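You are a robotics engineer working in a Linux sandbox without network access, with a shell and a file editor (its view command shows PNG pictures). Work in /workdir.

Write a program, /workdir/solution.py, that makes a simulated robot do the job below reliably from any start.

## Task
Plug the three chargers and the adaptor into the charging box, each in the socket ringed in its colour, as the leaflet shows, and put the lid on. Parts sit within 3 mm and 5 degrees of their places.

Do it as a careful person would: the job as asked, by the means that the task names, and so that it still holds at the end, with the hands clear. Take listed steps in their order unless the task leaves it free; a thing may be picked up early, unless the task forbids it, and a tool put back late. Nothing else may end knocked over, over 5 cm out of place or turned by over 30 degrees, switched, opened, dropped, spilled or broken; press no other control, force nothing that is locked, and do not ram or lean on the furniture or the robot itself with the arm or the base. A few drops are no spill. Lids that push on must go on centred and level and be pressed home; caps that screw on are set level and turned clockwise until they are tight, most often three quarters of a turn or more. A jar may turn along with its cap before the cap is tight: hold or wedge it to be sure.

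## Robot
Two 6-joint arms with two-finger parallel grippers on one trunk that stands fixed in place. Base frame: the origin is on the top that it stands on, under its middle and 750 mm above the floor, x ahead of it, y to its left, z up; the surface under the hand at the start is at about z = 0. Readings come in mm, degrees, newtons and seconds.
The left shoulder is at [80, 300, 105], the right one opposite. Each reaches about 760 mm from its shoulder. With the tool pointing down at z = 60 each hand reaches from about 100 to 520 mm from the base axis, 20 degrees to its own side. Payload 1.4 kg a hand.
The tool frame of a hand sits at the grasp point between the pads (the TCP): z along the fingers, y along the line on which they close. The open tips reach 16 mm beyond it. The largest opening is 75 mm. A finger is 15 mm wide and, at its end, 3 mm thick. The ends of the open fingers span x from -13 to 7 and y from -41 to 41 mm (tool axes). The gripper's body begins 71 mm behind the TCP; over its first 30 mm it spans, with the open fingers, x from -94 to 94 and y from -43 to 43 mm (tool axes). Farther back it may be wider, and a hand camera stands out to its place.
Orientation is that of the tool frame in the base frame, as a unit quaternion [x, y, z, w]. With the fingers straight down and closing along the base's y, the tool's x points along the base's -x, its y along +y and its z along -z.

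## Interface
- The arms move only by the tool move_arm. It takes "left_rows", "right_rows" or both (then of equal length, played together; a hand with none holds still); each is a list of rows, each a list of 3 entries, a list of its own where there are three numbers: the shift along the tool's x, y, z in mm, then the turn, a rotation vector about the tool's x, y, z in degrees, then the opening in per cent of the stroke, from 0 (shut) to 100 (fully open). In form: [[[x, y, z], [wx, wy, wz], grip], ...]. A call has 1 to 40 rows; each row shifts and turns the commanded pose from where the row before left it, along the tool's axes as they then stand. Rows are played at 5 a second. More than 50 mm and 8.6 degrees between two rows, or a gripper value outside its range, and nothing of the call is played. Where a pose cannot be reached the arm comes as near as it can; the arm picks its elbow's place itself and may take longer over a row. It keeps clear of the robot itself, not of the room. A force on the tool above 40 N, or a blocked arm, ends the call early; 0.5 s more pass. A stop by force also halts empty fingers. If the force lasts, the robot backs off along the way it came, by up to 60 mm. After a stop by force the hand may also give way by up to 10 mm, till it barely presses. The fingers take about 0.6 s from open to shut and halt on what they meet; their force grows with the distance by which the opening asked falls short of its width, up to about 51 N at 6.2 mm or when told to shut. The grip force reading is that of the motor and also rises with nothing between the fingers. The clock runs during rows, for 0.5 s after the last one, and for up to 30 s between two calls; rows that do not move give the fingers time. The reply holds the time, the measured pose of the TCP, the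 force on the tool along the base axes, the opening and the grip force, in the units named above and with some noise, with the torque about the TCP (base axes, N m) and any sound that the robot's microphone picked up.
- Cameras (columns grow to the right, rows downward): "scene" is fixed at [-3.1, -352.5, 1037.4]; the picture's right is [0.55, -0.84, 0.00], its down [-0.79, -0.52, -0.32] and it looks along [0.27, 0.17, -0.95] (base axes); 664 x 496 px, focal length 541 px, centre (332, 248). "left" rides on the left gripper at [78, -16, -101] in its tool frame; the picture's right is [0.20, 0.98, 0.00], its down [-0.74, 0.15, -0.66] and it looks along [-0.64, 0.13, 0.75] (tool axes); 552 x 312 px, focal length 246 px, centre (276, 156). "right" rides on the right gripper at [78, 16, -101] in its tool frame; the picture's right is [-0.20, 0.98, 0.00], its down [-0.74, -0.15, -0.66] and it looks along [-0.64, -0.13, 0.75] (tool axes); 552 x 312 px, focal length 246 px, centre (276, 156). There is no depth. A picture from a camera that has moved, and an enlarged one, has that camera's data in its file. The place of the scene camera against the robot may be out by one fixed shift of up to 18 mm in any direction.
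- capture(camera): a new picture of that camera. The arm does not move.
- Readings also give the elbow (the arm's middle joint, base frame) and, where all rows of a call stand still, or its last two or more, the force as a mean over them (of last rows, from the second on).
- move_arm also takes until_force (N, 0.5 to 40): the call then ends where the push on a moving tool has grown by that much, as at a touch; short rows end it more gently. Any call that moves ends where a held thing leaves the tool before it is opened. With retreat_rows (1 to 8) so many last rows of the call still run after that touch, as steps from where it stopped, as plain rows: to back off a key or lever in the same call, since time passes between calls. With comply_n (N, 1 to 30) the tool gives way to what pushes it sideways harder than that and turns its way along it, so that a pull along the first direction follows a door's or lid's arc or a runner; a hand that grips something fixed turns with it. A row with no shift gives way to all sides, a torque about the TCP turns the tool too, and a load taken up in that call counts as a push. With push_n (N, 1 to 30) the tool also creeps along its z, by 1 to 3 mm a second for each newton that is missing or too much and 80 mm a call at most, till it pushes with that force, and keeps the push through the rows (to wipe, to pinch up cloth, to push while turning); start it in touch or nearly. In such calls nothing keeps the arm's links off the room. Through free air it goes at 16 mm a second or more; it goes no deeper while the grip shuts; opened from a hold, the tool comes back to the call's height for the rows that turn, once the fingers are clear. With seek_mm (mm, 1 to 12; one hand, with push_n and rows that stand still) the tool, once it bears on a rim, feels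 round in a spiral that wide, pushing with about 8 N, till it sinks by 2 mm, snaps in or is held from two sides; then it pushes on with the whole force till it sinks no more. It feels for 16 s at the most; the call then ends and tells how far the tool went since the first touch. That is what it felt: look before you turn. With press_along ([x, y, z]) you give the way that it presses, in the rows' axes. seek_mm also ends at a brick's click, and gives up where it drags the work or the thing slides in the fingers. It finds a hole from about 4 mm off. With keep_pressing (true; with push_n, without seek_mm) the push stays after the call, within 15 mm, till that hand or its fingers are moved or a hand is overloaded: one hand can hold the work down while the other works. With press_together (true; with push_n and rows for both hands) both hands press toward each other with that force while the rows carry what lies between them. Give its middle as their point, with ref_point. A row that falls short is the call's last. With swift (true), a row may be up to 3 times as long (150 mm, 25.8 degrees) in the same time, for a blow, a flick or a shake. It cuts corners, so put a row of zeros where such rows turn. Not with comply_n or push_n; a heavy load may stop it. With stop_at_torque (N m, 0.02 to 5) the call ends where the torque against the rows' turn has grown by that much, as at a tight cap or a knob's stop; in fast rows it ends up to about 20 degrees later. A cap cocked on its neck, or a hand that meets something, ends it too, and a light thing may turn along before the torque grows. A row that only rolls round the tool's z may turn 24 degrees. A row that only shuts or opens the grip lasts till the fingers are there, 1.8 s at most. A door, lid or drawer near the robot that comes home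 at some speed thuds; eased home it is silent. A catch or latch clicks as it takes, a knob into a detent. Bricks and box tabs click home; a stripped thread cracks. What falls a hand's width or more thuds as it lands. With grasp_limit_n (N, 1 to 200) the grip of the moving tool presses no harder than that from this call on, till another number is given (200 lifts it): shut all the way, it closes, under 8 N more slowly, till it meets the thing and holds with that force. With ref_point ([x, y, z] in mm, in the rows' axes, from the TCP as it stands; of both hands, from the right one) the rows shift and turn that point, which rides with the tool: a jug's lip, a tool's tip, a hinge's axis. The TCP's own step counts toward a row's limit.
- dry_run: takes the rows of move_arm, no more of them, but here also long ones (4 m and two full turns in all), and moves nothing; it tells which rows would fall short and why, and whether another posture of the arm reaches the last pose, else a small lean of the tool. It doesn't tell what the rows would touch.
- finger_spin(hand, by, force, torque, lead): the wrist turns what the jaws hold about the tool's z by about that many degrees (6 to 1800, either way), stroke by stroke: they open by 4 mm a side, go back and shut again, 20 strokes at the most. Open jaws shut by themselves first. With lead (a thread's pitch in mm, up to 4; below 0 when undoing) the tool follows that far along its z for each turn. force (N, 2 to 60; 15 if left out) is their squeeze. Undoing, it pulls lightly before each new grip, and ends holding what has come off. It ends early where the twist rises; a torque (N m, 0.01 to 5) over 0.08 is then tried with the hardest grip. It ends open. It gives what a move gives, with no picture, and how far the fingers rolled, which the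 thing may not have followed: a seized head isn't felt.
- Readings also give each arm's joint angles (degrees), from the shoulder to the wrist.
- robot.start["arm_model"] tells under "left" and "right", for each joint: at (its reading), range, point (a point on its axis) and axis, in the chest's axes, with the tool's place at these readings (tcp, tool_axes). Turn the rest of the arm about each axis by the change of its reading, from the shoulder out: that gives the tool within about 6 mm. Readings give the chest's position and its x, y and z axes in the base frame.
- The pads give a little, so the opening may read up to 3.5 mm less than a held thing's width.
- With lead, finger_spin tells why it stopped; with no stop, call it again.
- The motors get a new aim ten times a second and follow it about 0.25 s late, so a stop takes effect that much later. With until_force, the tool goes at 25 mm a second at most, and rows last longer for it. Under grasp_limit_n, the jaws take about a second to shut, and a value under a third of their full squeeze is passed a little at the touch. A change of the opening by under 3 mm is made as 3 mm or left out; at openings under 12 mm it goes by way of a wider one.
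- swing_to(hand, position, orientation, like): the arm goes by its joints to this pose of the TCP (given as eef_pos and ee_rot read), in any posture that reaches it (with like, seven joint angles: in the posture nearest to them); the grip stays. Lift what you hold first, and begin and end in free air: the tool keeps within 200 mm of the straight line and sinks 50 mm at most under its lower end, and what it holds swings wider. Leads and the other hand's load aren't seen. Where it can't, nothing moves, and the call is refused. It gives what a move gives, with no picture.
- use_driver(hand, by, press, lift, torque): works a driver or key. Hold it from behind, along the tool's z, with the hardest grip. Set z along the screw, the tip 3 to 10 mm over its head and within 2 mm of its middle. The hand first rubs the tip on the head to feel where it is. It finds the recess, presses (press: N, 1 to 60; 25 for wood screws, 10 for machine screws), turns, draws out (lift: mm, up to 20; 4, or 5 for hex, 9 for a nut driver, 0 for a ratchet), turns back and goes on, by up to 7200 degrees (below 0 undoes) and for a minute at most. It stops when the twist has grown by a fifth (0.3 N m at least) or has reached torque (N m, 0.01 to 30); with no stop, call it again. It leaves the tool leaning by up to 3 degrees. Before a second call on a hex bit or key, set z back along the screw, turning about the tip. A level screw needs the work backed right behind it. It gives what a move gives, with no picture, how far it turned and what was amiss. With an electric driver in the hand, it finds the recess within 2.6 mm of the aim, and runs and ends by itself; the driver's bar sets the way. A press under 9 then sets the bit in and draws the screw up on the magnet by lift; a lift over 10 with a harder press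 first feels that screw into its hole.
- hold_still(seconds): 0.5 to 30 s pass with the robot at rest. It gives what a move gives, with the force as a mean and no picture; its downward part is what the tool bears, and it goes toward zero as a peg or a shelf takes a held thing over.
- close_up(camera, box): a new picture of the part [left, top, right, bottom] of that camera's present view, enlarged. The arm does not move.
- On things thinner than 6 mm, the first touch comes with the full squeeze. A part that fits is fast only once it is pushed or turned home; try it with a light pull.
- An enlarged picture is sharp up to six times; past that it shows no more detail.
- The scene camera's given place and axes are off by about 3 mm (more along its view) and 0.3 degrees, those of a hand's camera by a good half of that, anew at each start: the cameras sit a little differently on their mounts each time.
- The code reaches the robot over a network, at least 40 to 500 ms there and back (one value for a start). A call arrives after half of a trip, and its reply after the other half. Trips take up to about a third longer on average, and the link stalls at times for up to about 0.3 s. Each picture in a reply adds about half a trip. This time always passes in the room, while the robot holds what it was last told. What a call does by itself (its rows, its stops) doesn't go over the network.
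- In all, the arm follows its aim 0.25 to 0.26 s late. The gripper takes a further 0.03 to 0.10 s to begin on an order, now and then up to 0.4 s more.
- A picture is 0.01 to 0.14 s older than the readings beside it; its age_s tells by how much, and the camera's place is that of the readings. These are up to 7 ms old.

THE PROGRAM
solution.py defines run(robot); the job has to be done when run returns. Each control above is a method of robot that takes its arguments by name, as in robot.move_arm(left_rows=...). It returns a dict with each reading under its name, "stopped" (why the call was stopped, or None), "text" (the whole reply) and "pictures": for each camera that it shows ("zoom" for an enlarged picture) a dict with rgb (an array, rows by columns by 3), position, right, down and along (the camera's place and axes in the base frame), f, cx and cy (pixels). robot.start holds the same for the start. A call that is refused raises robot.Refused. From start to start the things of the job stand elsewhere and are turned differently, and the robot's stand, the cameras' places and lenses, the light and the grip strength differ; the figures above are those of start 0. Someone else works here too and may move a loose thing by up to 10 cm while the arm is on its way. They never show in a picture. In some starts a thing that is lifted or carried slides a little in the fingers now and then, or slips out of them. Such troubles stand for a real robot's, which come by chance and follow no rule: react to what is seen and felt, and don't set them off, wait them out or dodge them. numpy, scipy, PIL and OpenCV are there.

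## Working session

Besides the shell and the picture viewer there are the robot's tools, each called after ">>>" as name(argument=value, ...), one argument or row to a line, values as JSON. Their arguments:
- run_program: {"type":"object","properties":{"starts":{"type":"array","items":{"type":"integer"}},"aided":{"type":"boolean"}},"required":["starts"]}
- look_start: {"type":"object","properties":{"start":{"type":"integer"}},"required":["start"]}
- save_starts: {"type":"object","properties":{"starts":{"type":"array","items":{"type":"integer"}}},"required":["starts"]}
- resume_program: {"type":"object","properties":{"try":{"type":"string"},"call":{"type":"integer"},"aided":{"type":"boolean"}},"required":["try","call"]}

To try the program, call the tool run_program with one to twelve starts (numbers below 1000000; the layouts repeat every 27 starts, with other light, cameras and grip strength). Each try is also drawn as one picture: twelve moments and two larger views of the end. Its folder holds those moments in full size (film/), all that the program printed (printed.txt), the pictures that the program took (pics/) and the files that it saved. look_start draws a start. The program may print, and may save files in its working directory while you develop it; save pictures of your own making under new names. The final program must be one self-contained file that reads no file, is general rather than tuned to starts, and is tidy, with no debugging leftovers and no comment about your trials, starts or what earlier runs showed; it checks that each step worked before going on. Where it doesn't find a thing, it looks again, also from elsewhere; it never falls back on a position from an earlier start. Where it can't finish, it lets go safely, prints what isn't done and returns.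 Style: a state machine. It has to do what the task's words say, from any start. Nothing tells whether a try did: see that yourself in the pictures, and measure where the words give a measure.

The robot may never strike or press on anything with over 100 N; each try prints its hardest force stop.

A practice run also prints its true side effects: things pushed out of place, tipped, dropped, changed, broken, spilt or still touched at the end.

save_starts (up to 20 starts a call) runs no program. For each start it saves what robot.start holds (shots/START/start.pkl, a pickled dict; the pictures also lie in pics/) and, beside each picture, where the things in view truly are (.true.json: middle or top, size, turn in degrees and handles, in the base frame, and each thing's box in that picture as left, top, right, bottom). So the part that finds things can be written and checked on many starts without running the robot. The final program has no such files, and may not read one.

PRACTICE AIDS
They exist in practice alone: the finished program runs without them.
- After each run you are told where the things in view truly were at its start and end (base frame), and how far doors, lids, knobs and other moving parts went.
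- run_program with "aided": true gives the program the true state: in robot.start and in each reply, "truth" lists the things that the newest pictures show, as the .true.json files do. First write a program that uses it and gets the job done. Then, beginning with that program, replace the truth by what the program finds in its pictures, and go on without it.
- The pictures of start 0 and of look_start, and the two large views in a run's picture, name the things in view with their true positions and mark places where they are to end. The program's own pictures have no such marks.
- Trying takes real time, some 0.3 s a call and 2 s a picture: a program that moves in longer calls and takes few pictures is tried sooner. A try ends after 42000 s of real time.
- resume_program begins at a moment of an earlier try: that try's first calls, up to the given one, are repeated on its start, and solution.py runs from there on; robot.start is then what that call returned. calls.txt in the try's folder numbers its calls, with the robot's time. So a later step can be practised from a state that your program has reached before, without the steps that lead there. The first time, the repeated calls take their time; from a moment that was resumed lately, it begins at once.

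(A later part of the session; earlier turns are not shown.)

```bash
cd /workdir && cat src/70_job.py
```

```text
# ---------------------------------------------------------------- the job

class Job:
    """The state machine: each state is a method that returns the next state."""

    PATIENCE = 14  # setbacks with one part before the job is given up

    def __init__(self, robot):
        self.link = Link(robot)
        self.arms = {side: Arm(self.link, side) for side in BASES}
        self.world = World(self.arms)
        self.eyes = Eyes(self.link, self.world)
        self.waiting = self.world.plugs + [self.world.lid]
        self.arm = self.grasp = self.station = self.seat = self.plan = self.inspected_by = None
        self.unseen = self.lost_at = self.attempt = None
        self.setbacks = self.inspections = 0
        self.box_sighted = False
        self.last_resorts = [self.put_back, self.lay_down, self.report]

    @property
    def part(self):
        return self.waiting[0]

    # ------------------------------------------------------------ moves

    def move(self, arm, q):
        if joint_margin(q) < 0:
            raise Setback(f"the {arm.side} arm cannot reach its aim")
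        arm.go(route(self.world, arm, q))

    def park(self, arm):
        if np.abs(arm.joints() - arm.home).max() > 0.1:
            self.move(arm, arm.home)

    def travel(self, arm, q):
        """Move an arm through free air, with the other one out of its way."""
        for other in self.arms.values():
            if other is not arm:
                self.park(other)
        self.move(arm, q)

    def look_at(self, arm, targets, distances, near=None, clutter=CLUTTER, anew=False):
        """Bring the hand's camera over some points; anew, it keeps away from where it is."""
        q, costs = viewpoints(self.world, arm, targets, distances, clutter)
        if not len(q):
            raise Setback(f"the {arm.side} arm finds no place to look from")
        costs += 0.5 * np.linalg.norm(q - (arm.joints() if near is None else near), axis=1)
        costs += self.world.chance.normal(0, 0.08 * self.setbacks, len(q))  # another try gets another view
        eyes = (arm.tool(q) @ arm.mount() - arm.tool() @ arm.mount())[:, :3, 3]
        self.travel(arm, q[np.argmin(costs + 5 * anew * (np.linalg.norm(eyes, axis=1) < 90))])
        if self.world.table.ends_unseen(targets):
            self.world.table.note(self.eyes.view(arm.side), self.eyes.others(None))

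    def lift(self, arm, height):
        """Raise the tool straight up."""
        arm.go(in_rows(raised(self.world, arm, arm.joints(), arm.tool()[2, 3] + height)))

    def hand_for(self, where, above=0.0):
        """The tool's pose that puts what it holds some height above a pose."""
        return shift(z=above) @ where @ inverse(self.arm.in_hand)

    def hover(self, tool, height):
        """Bring the tool over a pose, as high as asked if its joints allow; returns how high."""
        height = self.arm.headroom(tool, height)
        self.travel(self.arm, self.arm.solve(shift(z=height) @ tool))
        return height

    def commit(self, tool):
        """Settle on the next pose of the tool, unless the robot would not go there."""
        if self.arm.allows([self.arm.solve(tool)]).all():
            self.attempt = tool
            return True
        self.world.shunned.append((self.arm, tool, np.inf))
        return False

    def let_go(self, spare, height):
        arm = self.arm
        arm.relax()
        arm.held.pose = arm.tool() @ arm.in_hand
        arm.set_opening(self.grasp.opening(spare))
        arm.held = self.attempt = None
        self.lift(arm, height)

    # ------------------------------------------------------------ looking round

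    def missing(self):
        world = self.world
        needed = [world.box, world.lid] + [world.holder] * bool(world.plugs) + world.plugs[::-1]
        return [thing for thing in needed if thing.pose is None][:1 if world.box.pose is None else None]

    def lose(self, thing, what):
        self.lost_at, self.attempt, self.box_sighted = thing.centre(), None, False
        thing.last_pose = thing.pose if thing.merit > Eyes.SURE else thing.last_pose
        thing.pose, thing.hunches, thing.merit = None, [], 0.0
        raise Setback(f"the {thing.name} part {what}")

    def found(self, thing, fit, where):
        """Take over a thing's new pose, unless another plug fits better there; returns whether it was taken."""
        rivals = [other for other in self.world.things([thing]) if isinstance(other, Plug) and isinstance(thing, Plug)
                  and np.linalg.norm(other.centre() - carry(where, thing.middle)) < 26]
        if any(other.merit > fit.merit for other in rivals):
            return False
        for other in rivals:
            other.pose, other.merit = None, 0.0
        before = thing.last_pose if thing.pose is None else thing.pose
        if isinstance(thing, Plug) and not thing.symmetric:
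            if fit.pins()[0] > 20:
                thing.trust = 0.6
            elif before is not None:  # with its pins hidden, it stays the way round that it was
                where = min((where, where @ thing.end_for_end), key=lambda option: gap(option, before)[1])
        thing.pose, thing.merit = where, max(thing.merit, fit.merit)
        if thing.first_pose is None:
            thing.first_pose = where
        return True

    def look_round(self, camera):
        """Search one view for all that is missing; returns the view and the cells that it shows bare."""
        world, view = self.world, self.eyes.view(camera)

        def find(things):
            for thing in things:
                if thing in self.missing() and (fit := self.eyes.search(camera, view, thing, self.lost_at is not None)):
                    self.found(thing, fit, self.eyes.grounded(fit))

        find([world.box, world.lid, world.holder])
        bare = world.table.note(view, self.eyes.others(None))
        find(world.plugs[::-1])
        return view, bare

    def begin(self):
        self.eyes.register()
        self.look_round("scene")
        return self.survey

    def survey(self):
        """Look for what is missing with the scene camera, past the arms in several places."""
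        self.unseen = np.ones(GRID.shape[:2], bool)
        for yaws in ((50, -20), (-25, 40), (90, 85)):
            for arm, yaw in zip(self.arms.values(), yaws):
                self.move(arm, arm.upright(yaw))
            self.unseen &= ~self.look_round("scene")[1]
            if not self.missing():
                return self.choose
        return self.sweep if self.world.box.pose is None else self.scout

    def sweep(self):
        """Look for the box with the hands' cameras, from high over the table."""
        for side, yaw in (("right", 5), ("right", 55), ("left", -55), ("left", -5), ("right", -30), ("left", 40)):
            arm = self.arms[side]
            self.travel(arm, arm.upright(yaw))
            if fit := self.eyes.search(side, self.eyes.view(side), self.world.box):
                self.found(self.world.box, fit, self.eyes.grounded(fit))
                return self.survey
        raise Setback("the box is not to be seen")

    def scout(self):
        """Look with the hands' cameras where something was glimpsed, or no view has shown bare wood."""
        world = self.world
        near = world.box.centre() if self.lost_at is None else self.lost_at
        reach = np.min([np.linalg.norm(GRID - base, axis=-1) for base in BASES.values()], 0)
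        worth = (reach < 640) * (GRID[..., 0] > 0) * np.exp(-(np.linalg.norm(GRID - near, axis=-1) / 320) ** 2)
        for block in world.solids():
            worth[block.distance(GRID + (0, 0, 8)) < 22] *= 0.0 if self.lost_at is None else 0.5
        visited = np.zeros(worth.shape, bool)
        for round_ in range(16):
            if not self.missing():
                return self.choose
            wanted = ndimage.binary_opening(self.unseen & world.table.within, iterations=2)
            promise = ndimage.gaussian_filter(wanted * worth, 40 / CELL)
            for merit, *place in [hunch for thing in self.missing() for hunch in thing.hunches] * (round_ % 3 < 2):
                promise[np.linalg.norm(GRID[..., :2] - place, axis=-1) < CELL] = 1 + merit
            spot = GRID.reshape(-1, 3)[np.where(visited, 0, promise).argmax()]
            around = np.linalg.norm(GRID - spot, axis=-1)
            visited |= around < 50
            self.unseen &= around > 35
            self.scout_at(GRID[(around < 35) | ((around < 70) & wanted)][::23] + (0, 0, 38))
        if self.missing():
            for thing in self.missing():
                thing.not_at, thing.hunches = [], []
            raise Setback("not found: " + ", ".join(thing.name for thing in self.missing()))
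        return self.choose

    def scout_at(self, targets):
        """Search one view of some points, with the nearer arm that can look there."""
        for arm in sorted(self.arms.values(), key=lambda arm: np.linalg.norm(targets.mean(0) - BASES[arm.side])):
            if len(viewpoints(self.world, arm, targets, (240, 300), 60)[0]):
                self.calibrate(arm)
                self.look_at(arm, targets, (240, 300), clutter=60)
                view, bare = self.look_round(arm.side)
                seen = in_sight(view, 20) & (np.linalg.norm(GRID - view.eye, axis=-1) < 380)
                for wall in self.world.box.solids()[:4]:
                    seen[seen] &= ~wall.hides(view.eye, GRID[seen] + (0, 0, 20), 0.0)
                self.unseen &= ~bare & ~ndimage.binary_erosion(seen, iterations=5)
                return

    def calibrate(self, arm):
        """Learn the arm's errors from views of the box in very different postures."""
        box = self.world.box
        rings = carry(box.pose, [(0, y, STRIP_TOP) for y in SOCKETS.values()])
        tried = []
        while len(arm.sightings) < 6:
            q, costs = viewpoints(self.world, arm, rings, (190, 230, 280, 340))
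            if len(tried) - len(arm.sightings) == 4 or not len(q):
                arm.forget()
                self.lose(box, f"is not made out by the {arm.side} hand's camera")
            novelty = np.min([np.linalg.norm((q - seen) * (1.5, 1.5, 1.5, 1, 1.5, 0.6), axis=1) for seen in tried], 0) if tried else 0
            tried.append(q[np.argmin(0.5 * costs - novelty + 0.1 * np.linalg.norm(q - arm.joints(), axis=1))])
            self.travel(arm, tried[-1])
            fit = self.eyes.fit(arm.side, self.eyes.view(arm.side), box, box.pose, 0.1, 0.1).scatter(4000).polish()
            if fit.merit > Eyes.LIKELY:
                arm.calibrate(box.pose @ inverse(fit.pose) @ fit.view.pose)

    def refine(self, thing, shifts, turns, near=None):
        """Bring a thing's pose up to date in the hand's camera; returns whether it was made out."""
        fit = self.eyes.track(self.arm.side, thing, (shifts, shifts, 0.3), (0.3, 0.3, turns), near)
        if fit.made_out():
            thing.pose = fit.pose
        return fit.made_out()

    def measure_box(self, view):
        """Bring the box's pose up to date from a hand camera's view, which may show only a part of it."""
        box = self.world.box
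        for shifts, turns, needed in ((1.5, 0.4, 0.5), (8, 2, 0.6)):
            fit = self.eyes.fit(self.arm.side, view, box, box.pose, (shifts, shifts, 0.1), (0.1, 0.1, turns))
            weight, strength = fit.scatter(int(600 * shifts)).polish().edges()
            if strength > needed or (weight < 15 and shifts < 2):
                box.pose = fit.pose
                return
        self.lose(box, "is not where it was")

    def follow(self, thing, shifts, turns, near=None):
        if not self.refine(thing, shifts, turns, near):
            self.lose(thing, "is not where it was")

    # ------------------------------------------------------------ taking a part

    def choose(self):
        """Plan the way of the next part, and pick the arm that takes it."""
        if not self.waiting:
            return self.finish
        if self.missing():
            return self.survey
        if self.arm and self.arm.held:
            return self.bring
        if self.inspected_by and (seat := self.world.socket_under(self.part)) is not None:
            self.seat = inverse(self.world.box.pose) @ seat
            return self.press_top
        bias = (0, 1, 100)[min(self.inspections, 2)] if self.inspected_by else 0
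        for *effort, fair in Regrasps.EFFORTS:
            self.plan = Regrasps(self.world, self.part, *effort)
            cost, self.arm, self.grasp = self.plan.first_grasp(self.inspected_by, bias)
            if cost < fair:
                break
        if not np.isfinite(cost) and self.inspected_by:
            self.part.not_at += [self.part.centre()] * bool(self.part.merit < Eyes.SURE)
            self.lose(self.part, "cannot be taken where it lies")
        if not np.isfinite(cost):
            self.arm = min(self.arms.values(), key=lambda arm: np.linalg.norm(self.part.centre() - BASES[arm.side]))
            self.grasp = None
        if self.inspected_by is not self.arm:
            return self.inspect
        if not self.commit(self.part.pose @ self.grasp.frame):
            return self.choose
        return self.sight_box if self.part is self.world.lid else self.take

    def inspect(self):
        """Look at the part from close by, from a second place if the first tells too little."""
        arm, part = self.arm, self.part
        self.calibrate(arm)
        arm.set_opening(STROKE)
        near = self.grasp and arm.solve(part.pose @ self.grasp.frame)
        for anew in (False, True):
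            if (self.inspect_lid if part is self.world.lid else self.inspect_plug)(near, anew):
                self.inspections = self.inspections + 1 if self.inspected_by else 1
                self.inspected_by = arm
                self.count_setback(f"neither arm can take the {part.name} part", self.inspections > 2)
                return self.choose
        part.not_at.append(part.centre())
        self.lose(part, "is not where it was")

    def inspect_lid(self, near, anew):
        lid = self.part
        self.look_at(self.arm, lid.solids()[1].corners()[1::2], (240, 290), near, anew=anew)
        if lid.pose[2, 3] > BOX_HEIGHT / 2:
            lid.pose = self.eyes.track(self.arm.side, lid, 6, 3).pose
        return self.refine(lid, 6, 2)

    def inspect_plug(self, near, anew):
        arm, plug, holder = self.arm, self.part, self.world.holder
        corners = plug.solids()[0].corners()
        tips = carry(plug.pose, [(s * PIN_SPACING / 2, 0, 3 - PIN_LENGTH) for s in (-1, 1)])
        self.look_at(arm, np.vstack([corners[np.argsort(corners[:, 2])[4:]], tips]), (160, 190, 230), near, 10, anew)
        if min(block.distance(plug.centre()) for block in holder.solids()) < 70:
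            self.refine(holder, 5, 1.5, plug.centre())
        needed = Eyes.LIKELY if plug.merit > Eyes.SURE else max(Eyes.LIKELY, Eyes.SURE - 0.02 - 0.01 * self.setbacks)
        fit = self.eyes.identify(arm.side, plug, plug.centre(), odd_poses=True)
< truncated lines 297-329 >
...e fingers met something at the {part.name} part")
        self.refine(part, 1, 1)
        arm.settle(part.pose @ grasp.frame, 1.2, 2)
        arm.gripped = arm.in_hand = inverse(grasp.squared(inverse(part.pose) @ arm.tool()))
        arm.set_opening(0)
        if not -5 < arm.width() - grasp.width < 2.5 + grasp.slack:
            raise Setback(f"the fingers did not close on the {part.name} part")
        arm.held, part.merit = part, 1.0
        self.lift(arm, 35)
        self.check_hold()
        return self.bring

    def check_hold(self, view=None):
        """Make sure that the arm still holds its part, and measure how; returns whether it has slid."""
        arm = self.arm
        part, before = arm.held, arm.in_hand
        if arm.width() < self.grasp.width - 7:
            arm.held, part.pose = None, arm.tool() @ before
            self.lose(part, "has slipped out")
        if self.grasp.slack:
            return False
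        if view is None:
            corners = part.corners(arm.tool() @ before)
            view = self.eyes.view(arm.side, np.vstack([corners + 10, corners - 10]))
        fit = self.eyes.held(arm, view, 1.0, 0.6)
        for shifts, turns, good_enough in ((5, 8, Eyes.SURE), (13, 12, Eyes.PLAUSIBLE)):
            if fit.merit < good_enough or np.abs(fit.scores).max() > 2.5:
                wider = self.eyes.held(arm, view, shifts, turns)
                if wider.merit > fit.merit + 0.06 and wider.made_out():
                    fit, arm.gripped = wider, inverse(arm.tool()) @ wider.pose
        if fit.made_out():
            arm.in_hand = inverse(arm.tool()) @ fit.pose
            if isinstance(part, Plug) and not part.symmetric:
                self.weigh_ends(self.eyes.sign_of_pins(fit))
        distance, angle = gap(before, arm.in_hand)
        return distance > 4 or angle > 5

    def weigh_ends(self, sign):
        """Add to or take from the trust in which way round the held plug is."""
        arm = self.arm
        arm.held.trust = min(arm.held.trust + sign, 0.8)
        if arm.held.trust < -0.1:
            arm.held.trust = -arm.held.trust
            arm.gripped, arm.in_hand = arm.gripped @ arm.held.end_for_end, arm.in_hand @ arm.held.end_for_end

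    # ------------------------------------------------------------ putting it down

    def bring(self):
        """Choose where the held part goes next."""
        grasp = Grasp(inverse(self.arm.in_hand), self.grasp.width, slack=self.grasp.slack)
        may_end = self.part is not self.world.lid or self.box_sighted
        for *effort, fair in Regrasps.EFFORTS[:-1]:
            self.plan = Regrasps(self.world, self.part, *effort)
            cost, self.station = self.plan.next_station(self.arm, grasp, may_end)
            if cost < fair - 1.5:
                break
        if not np.isfinite(cost):
            self.count_setback(f"there is no place to take the {self.part.name} part to")
            self.station = Station("holder" if self.world.in_holder(self.part) else "table", self.part.pose)
        if not self.commit(self.hand_for(self.station.pose)):
            return self.bring
        self.seat = inverse(self.world.box.pose) @ self.station.pose
        return {"socket": self.insert, "rim": self.cover}.get(self.station.kind, self.set_down)

    def set_down(self):
        """Stand the held plug in the holder's slot, or lay the held part on the table."""
        arm, part, holder, where = self.arm, self.part, self.world.holder, self.station.pose
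        in_holder = self.station.kind == "holder"
        if in_holder:
            place = inverse(holder.pose) @ where
            spot = carry(where, list(itertools.product((-25, 25), (-12, 12), (1,))))
            self.look_at(arm, spot, (180, 210, 250), arm.solve(self.hand_for(where)))
            self.follow(holder, 6, 1.5)
            where = holder.pose @ place
        self.hover(self.hand_for(where), PIN_LENGTH + 14)
        if self.check_hold():
            return self.bring
        if in_holder:
            self.refine(holder, 1, 0.3, where[:3, 3])
            where = self.feel_for_slot(holder.pose @ place)
        else:
            arm.settle(self.hand_for(where, 20 + self.grasp.slack), 1.5, 2)
        arm.line(self.hand_for(where, -5), 2.5, until_force=8)
        if self.height_over(where) > (9 if in_holder else 13 + self.grasp.slack):
            raise Setback(f"the {part.name} part met something on its way down")
        self.let_go(4.5, 45)
        part.pose = where
        self.count_setback(f"the {part.name} part gets no nearer to its place", 0.5)
        return self.choose

    def height_over(self, where):
        return (self.arm.tool() @ self.arm.in_hand - where)[2, 3]

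    def feel_for_slot(self, where):
        """Dip the pins lightly, a little to either side if they meet a rail; returns the pose that they enter."""
        for aside in (0, 3.5, -3.5, 7, -7):
            tried = where @ shift(y=aside)
            self.arm.settle(self.hand_for(tried, PIN_LENGTH + 5), 0.8)
            for height in (PIN_LENGTH - 4, 7):  # the first step takes up the joints' friction
                if self.arm.line(self.hand_for(tried, height), 2.5, until_force=6):
                    break
            if self.height_over(tried) < PIN_LENGTH - 6:
                return tried
            self.arm.relax()
            self.lift(self.arm, 12)
        raise Setback(f"the {self.part.name} plug does not find the holder's slot")

    def aim(self, seat):
        """Measure the held plug and the box in one picture; returns the plug's height over its seat."""
        arm, box = self.arm, self.world.box
        body = arm.held.solids(arm.tool() @ arm.in_hand)[0]
        around = np.vstack([body.corners(), carry(box.pose @ seat, Block((-75, -35, 0), (75, 35, 0)).corners())])
        view = self.eyes.view(arm.side, around)
        self.check_hold(view)
        self.measure_box(view)
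        return (inverse(box.pose @ seat) @ arm.tool() @ arm.in_hand)[2, 3]

    def insert(self):
        """Bring the pins into their holes by sight."""
        arm, box = self.arm, self.world.box
        seat, before = self.seat, arm.in_hand
        top = self.hover(self.hand_for(box.pose @ seat), PIN_LENGTH + 55)
        self.aim(seat)
        if gap(before, arm.in_hand)[1] > 5:
            return self.bring
        arm.settle(self.hand_for(box.pose @ seat, top - 3), 1.5, 2)
        arm.settle(self.hand_for(box.pose @ seat, min(top - 3, PIN_LENGTH + 22)), 1.0, 2, 8)
        heights = (12, 6, 2)
        for aside in ((0, 0), (0, 0), (0, 1.5), (0, -1.5), (1.5, 0), (-1.5, 0)):
            for height in heights:
                self.aim(seat)
                arm.settle(self.hand_for(box.pose @ seat @ shift(*aside), PIN_LENGTH + height), 0.8, 3, 5)
            self.link.sounds = ""
            arm.line(self.hand_for(box.pose @ seat @ shift(*aside)), 3, until_force=10)
            if self.aim(seat) < PIN_LENGTH - 3:
                return self.push_home
            self.lift(arm, 18)
            heights = (6, 2)
        if not self.part.symmetric:
            self.weigh_ends(-0.5)
        raise Setback(f"the {self.part.name} plug does not find its holes")

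    def bear_down(self, point, hardest):
        """Push straight down with a point of the tool, ever harder or till something snaps in; then ease off."""
        arm = self.arm
        rest, lead, force = arm.aimed, push_lead(arm.joints(), point), 0.0
        forces = np.linspace(0, 1.7 * hardest, 24)
        most = forces[np.cumprod(arm.allows(rest + forces[1:, None] * lead)).sum()]
        while "snap" not in self.link.sounds and arm.push() < hardest - 2 and force < most:
            force = min(force + min(8, 1.2 * (hardest - arm.push())), most)
            if arm.steer(rest + force * lead, 4):
                return
        arm.steer(rest, 6)

    def push_home(self):
        """Push the plug till it snaps in; one that wedges in the grip is left to be pressed from above."""
        try:
            self.bear_down(self.arm.in_hand[:3, 3], 32)
        finally:
            self.let_go(2.5, 45)
        return self.check_plug

    def check_plug(self):
        """See that the plug stands in its socket, all the way down."""
        plug, box = self.part, self.world.box
        plug.pose = box.pose @ self.seat
        snapped = "snap" in self.link.sounds
        fit = self.eyes.track(self.arm.side, plug, (0.5, 0.5, 4 if snapped else 8), 1.0)
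        proud = (fit.pose - plug.pose)[2, 3]
        if fit.edges()[1] < 0.5:
            self.lose(plug, "is not in its socket")
        if proud > (4.0 if snapped else 1.5):
            plug.pose = shift(z=proud) @ plug.pose
            return self.press_top
        self.world.plugged_in(plug, self.seat)
        return self.next_part

    def press_top(self):
        """Press a plug that stands proud of its socket home with the shut fingers."""
        plug, seat = self.part, self.world.box.pose @ self.seat
        self.count_setback(f"the {plug.name} plug does not go home")
        presses = top_presses(plug)
        costs = {arm: grasp_costs(self.world, arm, plug, [Station("top", seat)], presses)[0] + 3 * (arm is not self.arm)
                 for arm in self.arms.values()}
        arm = self.arm = min(costs, key=lambda arm: costs[arm].min())
        if not np.isfinite(costs[arm].min()):
            raise Setback(f"the top of the {plug.name} plug is out of reach")
        frame = presses[costs[arm].argmin()].frame
        self.calibrate(arm)
        self.hover(plug.pose @ frame, 40)
        self.attempt = seat @ frame
        self.follow(plug, 2, 1)
        arm.set_opening(0)
        arm.settle(shift(z=10) @ plug.pose @ frame, 1.0, 3, 8)
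        self.link.sounds = ""
        arm.line(shift(z=-8) @ plug.pose @ frame, 3, until_force=8)
        self.bear_down((0, 0, FINGER_TIP), 36)
        arm.relax()
        self.lift(arm, 45)
        arm.set_opening(STROKE)
        self.refine(self.world.box, 1.5, 0.4)
        return self.check_plug

    def rock(self, reach):
        """Slide the lid to and fro over the rim under a light push, so that its lip can drop in."""
        arm = self.arm
        lead = 8 * push_lead(arm.joints(), arm.in_hand[:3, 3])
        ways = [(0, 0), (0, 1), (0, -1), (0, 0), (1, 0), (-1, 0), (0, 0)]
        shifts = np.array([pose(None, self.station.pose[:3, :2] @ way * reach) for way in ways])
        corners = arm.solve(shifts @ arm.tool(arm.aimed)) + lead
        corners = [arm.aimed, *corners[arm.allows(corners)], arm.aimed]
        arm.play(np.vstack([np.linspace(a, b, 6)[1:] for a, b in zip(corners[:-1], corners[1:])]))

    def lid_miss(self, where):
        """How far a pose of the lid lies beside its seat, and how high its highest corner is over it."""
        plate = self.world.lid.blocks[0].corners()
        misses = carry(where, plate) - carry(self.station.pose, plate)
        return np.linalg.norm(misses.mean(0)[:2]), misses[:, 2].mean(), misses[:, 2].max()

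    def cover(self):
        """Lower the lid onto the box, work its lip inside the rim and press it home."""
        arm, where = self.arm, self.station.pose
        self.link.sounds = ""
        self.hover(self.hand_for(where), 45)
        if self.check_hold():
            return self.bring
        for reach in (5, 7, 9):
            arm.settle(self.hand_for(where, 25), 1.5, 2, 8)
            self.check_hold()
            arm.settle(self.hand_for(where, LID_LIP + 5), 0.6, 4, 5)
            arm.line(self.hand_for(where, 2), 3, until_force=10)
            arm.line(self.hand_for(where, 0), 3, until_force=10)
            self.rock(reach)
            aside, height, _ = self.lid_miss(arm.tool() @ arm.in_hand)
            if aside < 4 and height < 1.5:
                break
            if reach < 9:
                self.lift(arm, 20)
        self.bear_down(arm.in_hand[:3, 3], 20)
        self.let_go(8, 30)
        return self.check_lid

    def check_lid(self):
        """See that the lid lies on the box, centred and level."""
        lid = self.part
        fit = self.eyes.track(self.arm.side, lid, (2, 2, 2.5), (1.5, 0.8, 0.8))
        self.box_sighted = False
        if not fit.made_out():
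            self.lose(lid, "is not on the box")
        lid.pose = fit.pose
        aside, _, highest = self.lid_miss(lid.pose)
        if aside > 4.5 or highest > 3.8:
            raise Setback("the lid does not lie flat on the box")
        return self.next_part

    def next_part(self):
        self.waiting.pop(0)
        self.world.shunned, self.setbacks = [], 0
        return self.choose

    # ------------------------------------------------------------ setbacks and the end

    def count_setback(self, what, weight=1.0):
        """Count a try that is made again without a new beginning."""
        self.setbacks += weight
        if self.setbacks >= self.PATIENCE:
            raise Setback(what)

    def recover(self, setback):
        """The state that follows a setback."""
        self.inspected_by = None
        if isinstance(setback, Blocked):
            self.world.table.keep_off = min(self.world.table.keep_off + 15, 60)
        if self.setbacks < self.PATIENCE:
            self.setbacks += 1
            return self.withdraw
        print(f"Giving up: {setback}.")
        return self.last_resorts.pop(0)

    def withdraw(self):
        """Get the hands clear of whatever they were at."""
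        for arm in self.arms.values():
            arm.relax()
            if arm.held is None and arm.opening == 0:
                arm.set_opening(arm.width() + 9)
            self.lift(arm, max(0, 130 - arm.tool()[2, 3]))
            if arm.held is not None:
                self.check_hold()
        if self.attempt is not None:
            self.world.shunned.append((self.arm, self.attempt, 1.5))
        self.attempt = None
        return self.choose

    def put_back(self):
        """Return what is in the hand to where it was taken."""
        arm = self.arm
        self.withdraw()
        if arm and arm.held:
            self.travel(arm, arm.solve(self.hand_for(arm.held.pose, 35)))
        return self.lay_down

    def lay_down(self):
        """Lower what is in the hand onto whatever lies under it, and let go."""
        arm = self.arm
        if arm and arm.held:
            lowest = arm.held.corners(arm.tool() @ arm.in_hand)[:, 2].min()
            arm.line(shift(z=-lowest - 5) @ arm.tool(), 4, until_force=6)
            self.let_go(4.5, 60)
        return self.finish

    def finish(self):
        for arm in self.arms.values():
            self.park(arm)
        return self.report

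    def report(self):
        if self.waiting:
            print("Not done: " + ", ".join(f"the {part.name} part" for part in self.waiting) + ".")
        return None


def run(robot):
    job = Job(robot)
    state = job.begin
    while state:
        try:
            state = state()
        except Setback as setback:
            state = job.recover(setback)
```

```bash
cd /workdir && sed -n 294,332p src/70_job.py && cat dev/tmap.py && cat dev/tail.py
```

```text
            self.refine(holder, 5, 1.5, plug.centre())
        needed = Eyes.LIKELY if plug.merit > Eyes.SURE else max(Eyes.LIKELY, Eyes.SURE - 0.02 - 0.01 * self.setbacks)
        fit = self.eyes.identify(arm.side, plug, plug.centre(), odd_poses=True)
        if fit.merit < needed:
            fit = self.eyes.search(arm.side, self.eyes.view(arm.side), plug, odd_poses=True)
        return fit is not None and fit.merit >= needed and self.found(plug, fit, fit.pose)

    def sight_box(self):
        """The lid will hide the box: measure it beforehand, from the posture that puts the lid on."""
        _, station = self.plan.next_station(self.arm, self.grasp)
        box = self.world.box
        if station.final and not self.world.over_box(self.part.centre()):
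            tool = shift(z=25) @ station.pose @ self.grasp.frame
            self.travel(self.arm, raised(self.world, self.arm, self.arm.solve(tool), tool[2, 3] + 20)[-1])
            self.arm.settle(tool, 1.5, 2, 8)
            self.measure_box(self.eyes.view(self.arm.side, box.corners()))
            self.box_sighted = True
        return self.take

    def take(self):
        arm, part, grasp = self.arm, self.part, self.grasp
        self.inspected_by = None
        tool = part.pose @ grasp.frame
        room = self.world.room(arm, arm.solve(tool), grasp.opening(4.5), [part])[0][0]
        arm.set_opening(grasp.opening(np.clip(2 + room / 2, 3.5, 10)))
        clear = part.corners()[:, 2].max() - carry(tool, (0, 0, FINGER_TIP))[2]
        height = self.hover(tool, max(25, clear + 14))
        for _ in range(3):
            self.follow(part, 2, 2)
            arm.settle(shift(z=min(height, clear + 7)) @ part.pose @ grasp.frame, 1.0, 4, 6)
            goal = shift(z=1.5) @ part.pose @ grasp.frame
            if arm.sink(goal):
                break
            arm.line(shift(z=height) @ goal, 8)
        else:
            raise Setback(f"the fingers met something at the {part.name} part")
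        self.refine(part, 1, 1)
        arm.settle(part.pose @ grasp.frame, 1.2, 2)
        arm.gripped = arm.in_hand = inverse(grasp.squared(inverse(part.pose) @ arm.tool()))
import sys,glob; sys.path.insert(0,'/workdir/dev')
from snap import *
def pic(job,label):
    w=job.world; t=w.table; im=np.zeros(t.bare.shape+(3,),np.uint8)+60
    im[t.bare]=(60,140,190); im[t.plain&~t.bare]=(230,230,230); im[t.plain&t.bare]=(120,200,230)
    r=t.room(GRID); im[np.abs(r)<2.5]=(0,0,255)
    im[(t.within^ndimage.binary_erosion(t.within))]=(255,0,0)
    for b in w.solids(): im[np.abs(b.distance(GRID+(0,0,5)))<2.2]=(0,255,0)
    im=np.ascontiguousarray(cv2.resize(im[::-1,::-1],None,fx=1.6,fy=1.6,interpolation=0)); cv2.putText(im,label,(5,350),0,.5,(0,255,255)); return im
if __name__=='__main__':
    ims=[pic(load(f),f[-32:]) for f in sys.argv[1:]]; ims+=[ims[0]*0]*(len(ims)%2)
    cv2.imwrite('/workdir/view/m.png',np.vstack([np.hstack(ims[k:k+2]) for k in range(0,len(ims),2)]))


# ======================================================= dev hooks
import pickle as _pk, time as _time, traceback as _tb, functools as _ft, os as _os
np.set_printoptions(precision=1,suppress=True,linewidth=200)
_NAMES={'blue':'blue charger','black':'black charger','pink':'pink charger','grey':'grey adaptor','box':'charging box','holder':'charger holder','lid':'charging box lid'}
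_S=dict(truth={},calls=0,job=None,log=[],n=0,state='',fits=[],pic=None)
def _true(thing):
    t=_S['truth'].get(_NAMES.get(thing.name))
    if t is None: return None
    if isinstance(thing,Plug): return np.array(t['centre'])
    return np.array(t['centre'])*[1,1,0]
def _mid(thing,P): return carry(P,(thing.middle[0],0,(thing.size[2]-19)/2)) if isinstance(thing,Plug) else P[:3,3]
def _log(*a): _S['log'].append(f"[{_S['calls']}] "+' '.join(str(x) for x in a))
class _Robot:
    def __init__(s,r): s.r=r; s.start=r.start; s.Refused=r.Refused; s.note(r.start)
    def note(s,rep):
        for t in rep.get('truth') or []: _S['truth'][t['name']]=t
    def __getattr__(s,n):
        def f(**k):
            rep=getattr(s.r,n)(**k); _S['calls']+=1; s.note(rep)
            if n=='move_arm':
                o={a:b for a,b in k.items() if 'rows' not in a}; side='left' if 'left_rows' in k else 'right'
                txt=[l for l in rep['text'].split('\n') if not l.startswith(('left','right','chest','clock','stops so far'))]
                if rep['stopped'] or o or txt or abs(rep[side+'_wrist_force'][2])>9: _log('   move',o,np.array(rep[side+'_wrist_force']),np.array(rep[side+'_ft_torque'])*10,txt)
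            if n=='dry_run' and 'short' in rep['text']: _log('   dry',rep['text'][:150])
            return rep
        return f
def _draw(f,tag):
    v=f.view; im=v.rgb.clip(0,255).astype(np.uint8); im=cv2.resize(im,None,fx=1.5,fy=1.5,interpolation=cv2.INTER_CUBIC)
    for p,w in zip((f.sketch.pixels+.5)*1.5-.5,f.sketch.weights): cv2.circle(im,tuple((p*16).clip(-1e6,1e6).astype(int).tolist()),15,(0,255,0) if w>.5 else (255,255,0),-1,cv2.LINE_AA,4)
    cv2.imwrite(f'f{_S["calls"]:03d}_{tag}.jpg',im[:,:,::-1],[1,88])
def _ev(f):
    k=f.sketch; P=f.pose[None]; w,st=k.strength(P,0,slice(None)); x=''
    if isinstance(f.thing,Plug): n,ps=f.pins(); x=f' ha{k.likeness(P,[k.halo])[0]:.2f} pin{n:.0f}/{ps:.2f}'
    return f'm{f.merit:.2f} sh{w[0]/k.whole:.2f} st{st[0]:.2f} li{k.likeness(P,k.patches)[0]:.2f}'+x
def _report(f,tag):
    if f is None: _log(' ',tag,'none'); return
    if getattr(f,'told',0): return
    f.told=1; t=_true(f.thing); e='' if t is None else _mid(f.thing,f.pose)-t; o=offset(f.start,f.pose)
    _log(' ',tag,f.thing.name,_ev(f),'moved',o[:3],np.degrees(o[3:]),'err',e,*(['true',_S['truth'][_NAMES[f.thing.name]]['centre'],_S['truth'][_NAMES[f.thing.name]].get('tilt')] if f.held and t is not None else []))
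    _draw(f,f'{tag}_{f.thing.name}')
    v=f.view; _S['fits'].append(dict(call=_S['calls'],tag=tag,name=f.thing.name,pic=v.picture,cam=v.pose,wood=v.wood0,fingers=v.fingers,balls=v.balls0,start=f.start,doubt=f.doubt.parts,others=[(b.half,b.radius,b.frame) for b in f.others],held=f.held,pose=f.pose,truth=_S['truth'].get(_NAMES.get(f.thing.name))))
_vi=View.__init__
def _vinit(s,picture,camera,wood,fingers=(),balls=()):
    _vi(s,picture,camera,wood,fingers,balls); s.picture={k:picture[k] for k in('rgb','f','cx','cy')}; s.wood0=wood; s.balls0=balls
View.__init__=_vinit
_depth=[0]
def _wrap(cls,name,after):
    old=getattr(cls,name)
    @_ft.wraps(old)
    def new(s,*a,**k):
        _depth[0]+=1
        try: r=old(s,*a,**k)
        finally: _depth[0]-=1
        after(s,r,*a); return r
    setattr(cls,name,new)
_wrap(Eyes,'identify',lambda s,r,*a:_report(r,'identify'))
_wrap(Fit,'polish',lambda s,r,*a:_depth[0]==0 and _report(r,'held' if r.held else 'fit'))
def _settled(s,r,goal,*a):
    o=offset(s.tool(),goal); _log('   settle',o[:3],np.degrees(o[3:]))
_old_settle=Arm.settle
def _settle(s,goal,*a,**k):
    c=_S['calls']; _old_settle(s,goal,*a,**k); o=offset(s.tool(),goal); _log('   settle',_S['calls']-c,o[:3],np.degrees(o[3:]))
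Arm.settle=_settle
_old_cal=Arm.calibrate
def _cal(s,c):
    before=offset(s.tool(),c@inverse(s.mount())); _old_cal(s,c); _log('   cal',np.degrees(s.joints()).round(),'pre',before[:3],np.degrees(before[3:]))
    if len(s.sightings)==6: _log('   errors',np.degrees(s.errors[:6]),s.errors[6:9],np.degrees(s.errors[9:12]),s.errors[12:],'res',np.array([gap(s.tool(q)@s.mount(),c) for q,c in s.sightings]).T.tolist().__repr__()[:0],np.array([gap(s.tool(q)@s.mount(),c) for q,c in s.sightings]).max(0))
Arm.calibrate=_cal
_olm=Job.lid_miss
def _lm(s,w):
    r=_olm(s,w); _log('   lid_miss',np.array(r),_S['truth']['charging box lid']['centre'],_S['truth']['charging box']['centre']); return r
Job.lid_miss=_lm
def _tilt(T): return round(math.degrees(math.atan2(T[2,0],-T[2,2])))
_print=print
def print(*a,**k): _log(*a); _print(*a,**k) if str(a[0])[0]!=' ' else None
import io as _io, zlib as _z, base64 as _b64
_SNAP=None
class _P(_pk.Pickler):
    def persistent_id(s,o):
        if isinstance(o,_Robot): return 'robot'
        if isinstance(o,type) and o.__module__==Job.__module__: return o.__name__
def _snap(job,n):
    b=_io.BytesIO(); _P(b).dump((job,n,_S['calls'],_S['truth'])); open(f'snap_{_S["calls"]:03d}_{n}.bin','wb').write(_z.compress(b.getvalue()))
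def _unsnap(data,robot):
    class U(_pk.Unpickler):
        def persistent_load(s,i): return robot if i=='robot' else globals()[i]
    return U(_io.BytesIO(_z.decompress(data))).load()
def run(robot):
    t0=_time.time(); robot=_Robot(robot)
    if _SNAP:
        job,n,_S['calls'],_S['truth']=_unsnap(_b64.b64decode(_SNAP),robot); state=getattr(job,n)
        upgrade(job)
        if '_patch' in globals(): state=_patch(job) or state
    else: job=Job(robot); state=job.begin
    _S['job']=job
    try:
        while state:
            n=state.__name__; x=''
            if n=='take': x=f'{job.part.name} {job.arm.side} w{job.grasp.width} tilt {_tilt(job.part.pose@job.grasp.frame)} q{np.degrees(job.arm.solve(job.part.pose@job.grasp.frame)).round()}'
            if n in('set_down','insert','cover'): x=f'{job.station.kind} {job.station.pose[:3,3].round()} tilt {_tilt(job.hand_for(job.station.pose))} q{np.degrees(job.arm.solve(job.hand_for(job.station.pose))).round()}'
            _snap(job,n); _log('==',n,x,f"t={job.link.readings['clock']:.0f} real={_time.time()-t0:.0f}")
            try: state=state()
            except Setback as setback:
                _log('!! SETBACK',setback); _print('setback',n,setback,end='; '); state=job.recover(setback)
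    except Exception: _log(_tb.format_exc()); _print(_tb.format_exc()[-300:])
    finally:
        open('log.txt','w').write('\n'.join(_S['log'])+'\n'); _pk.dump(_S['fits'],open('fits.pkl','wb'))
```

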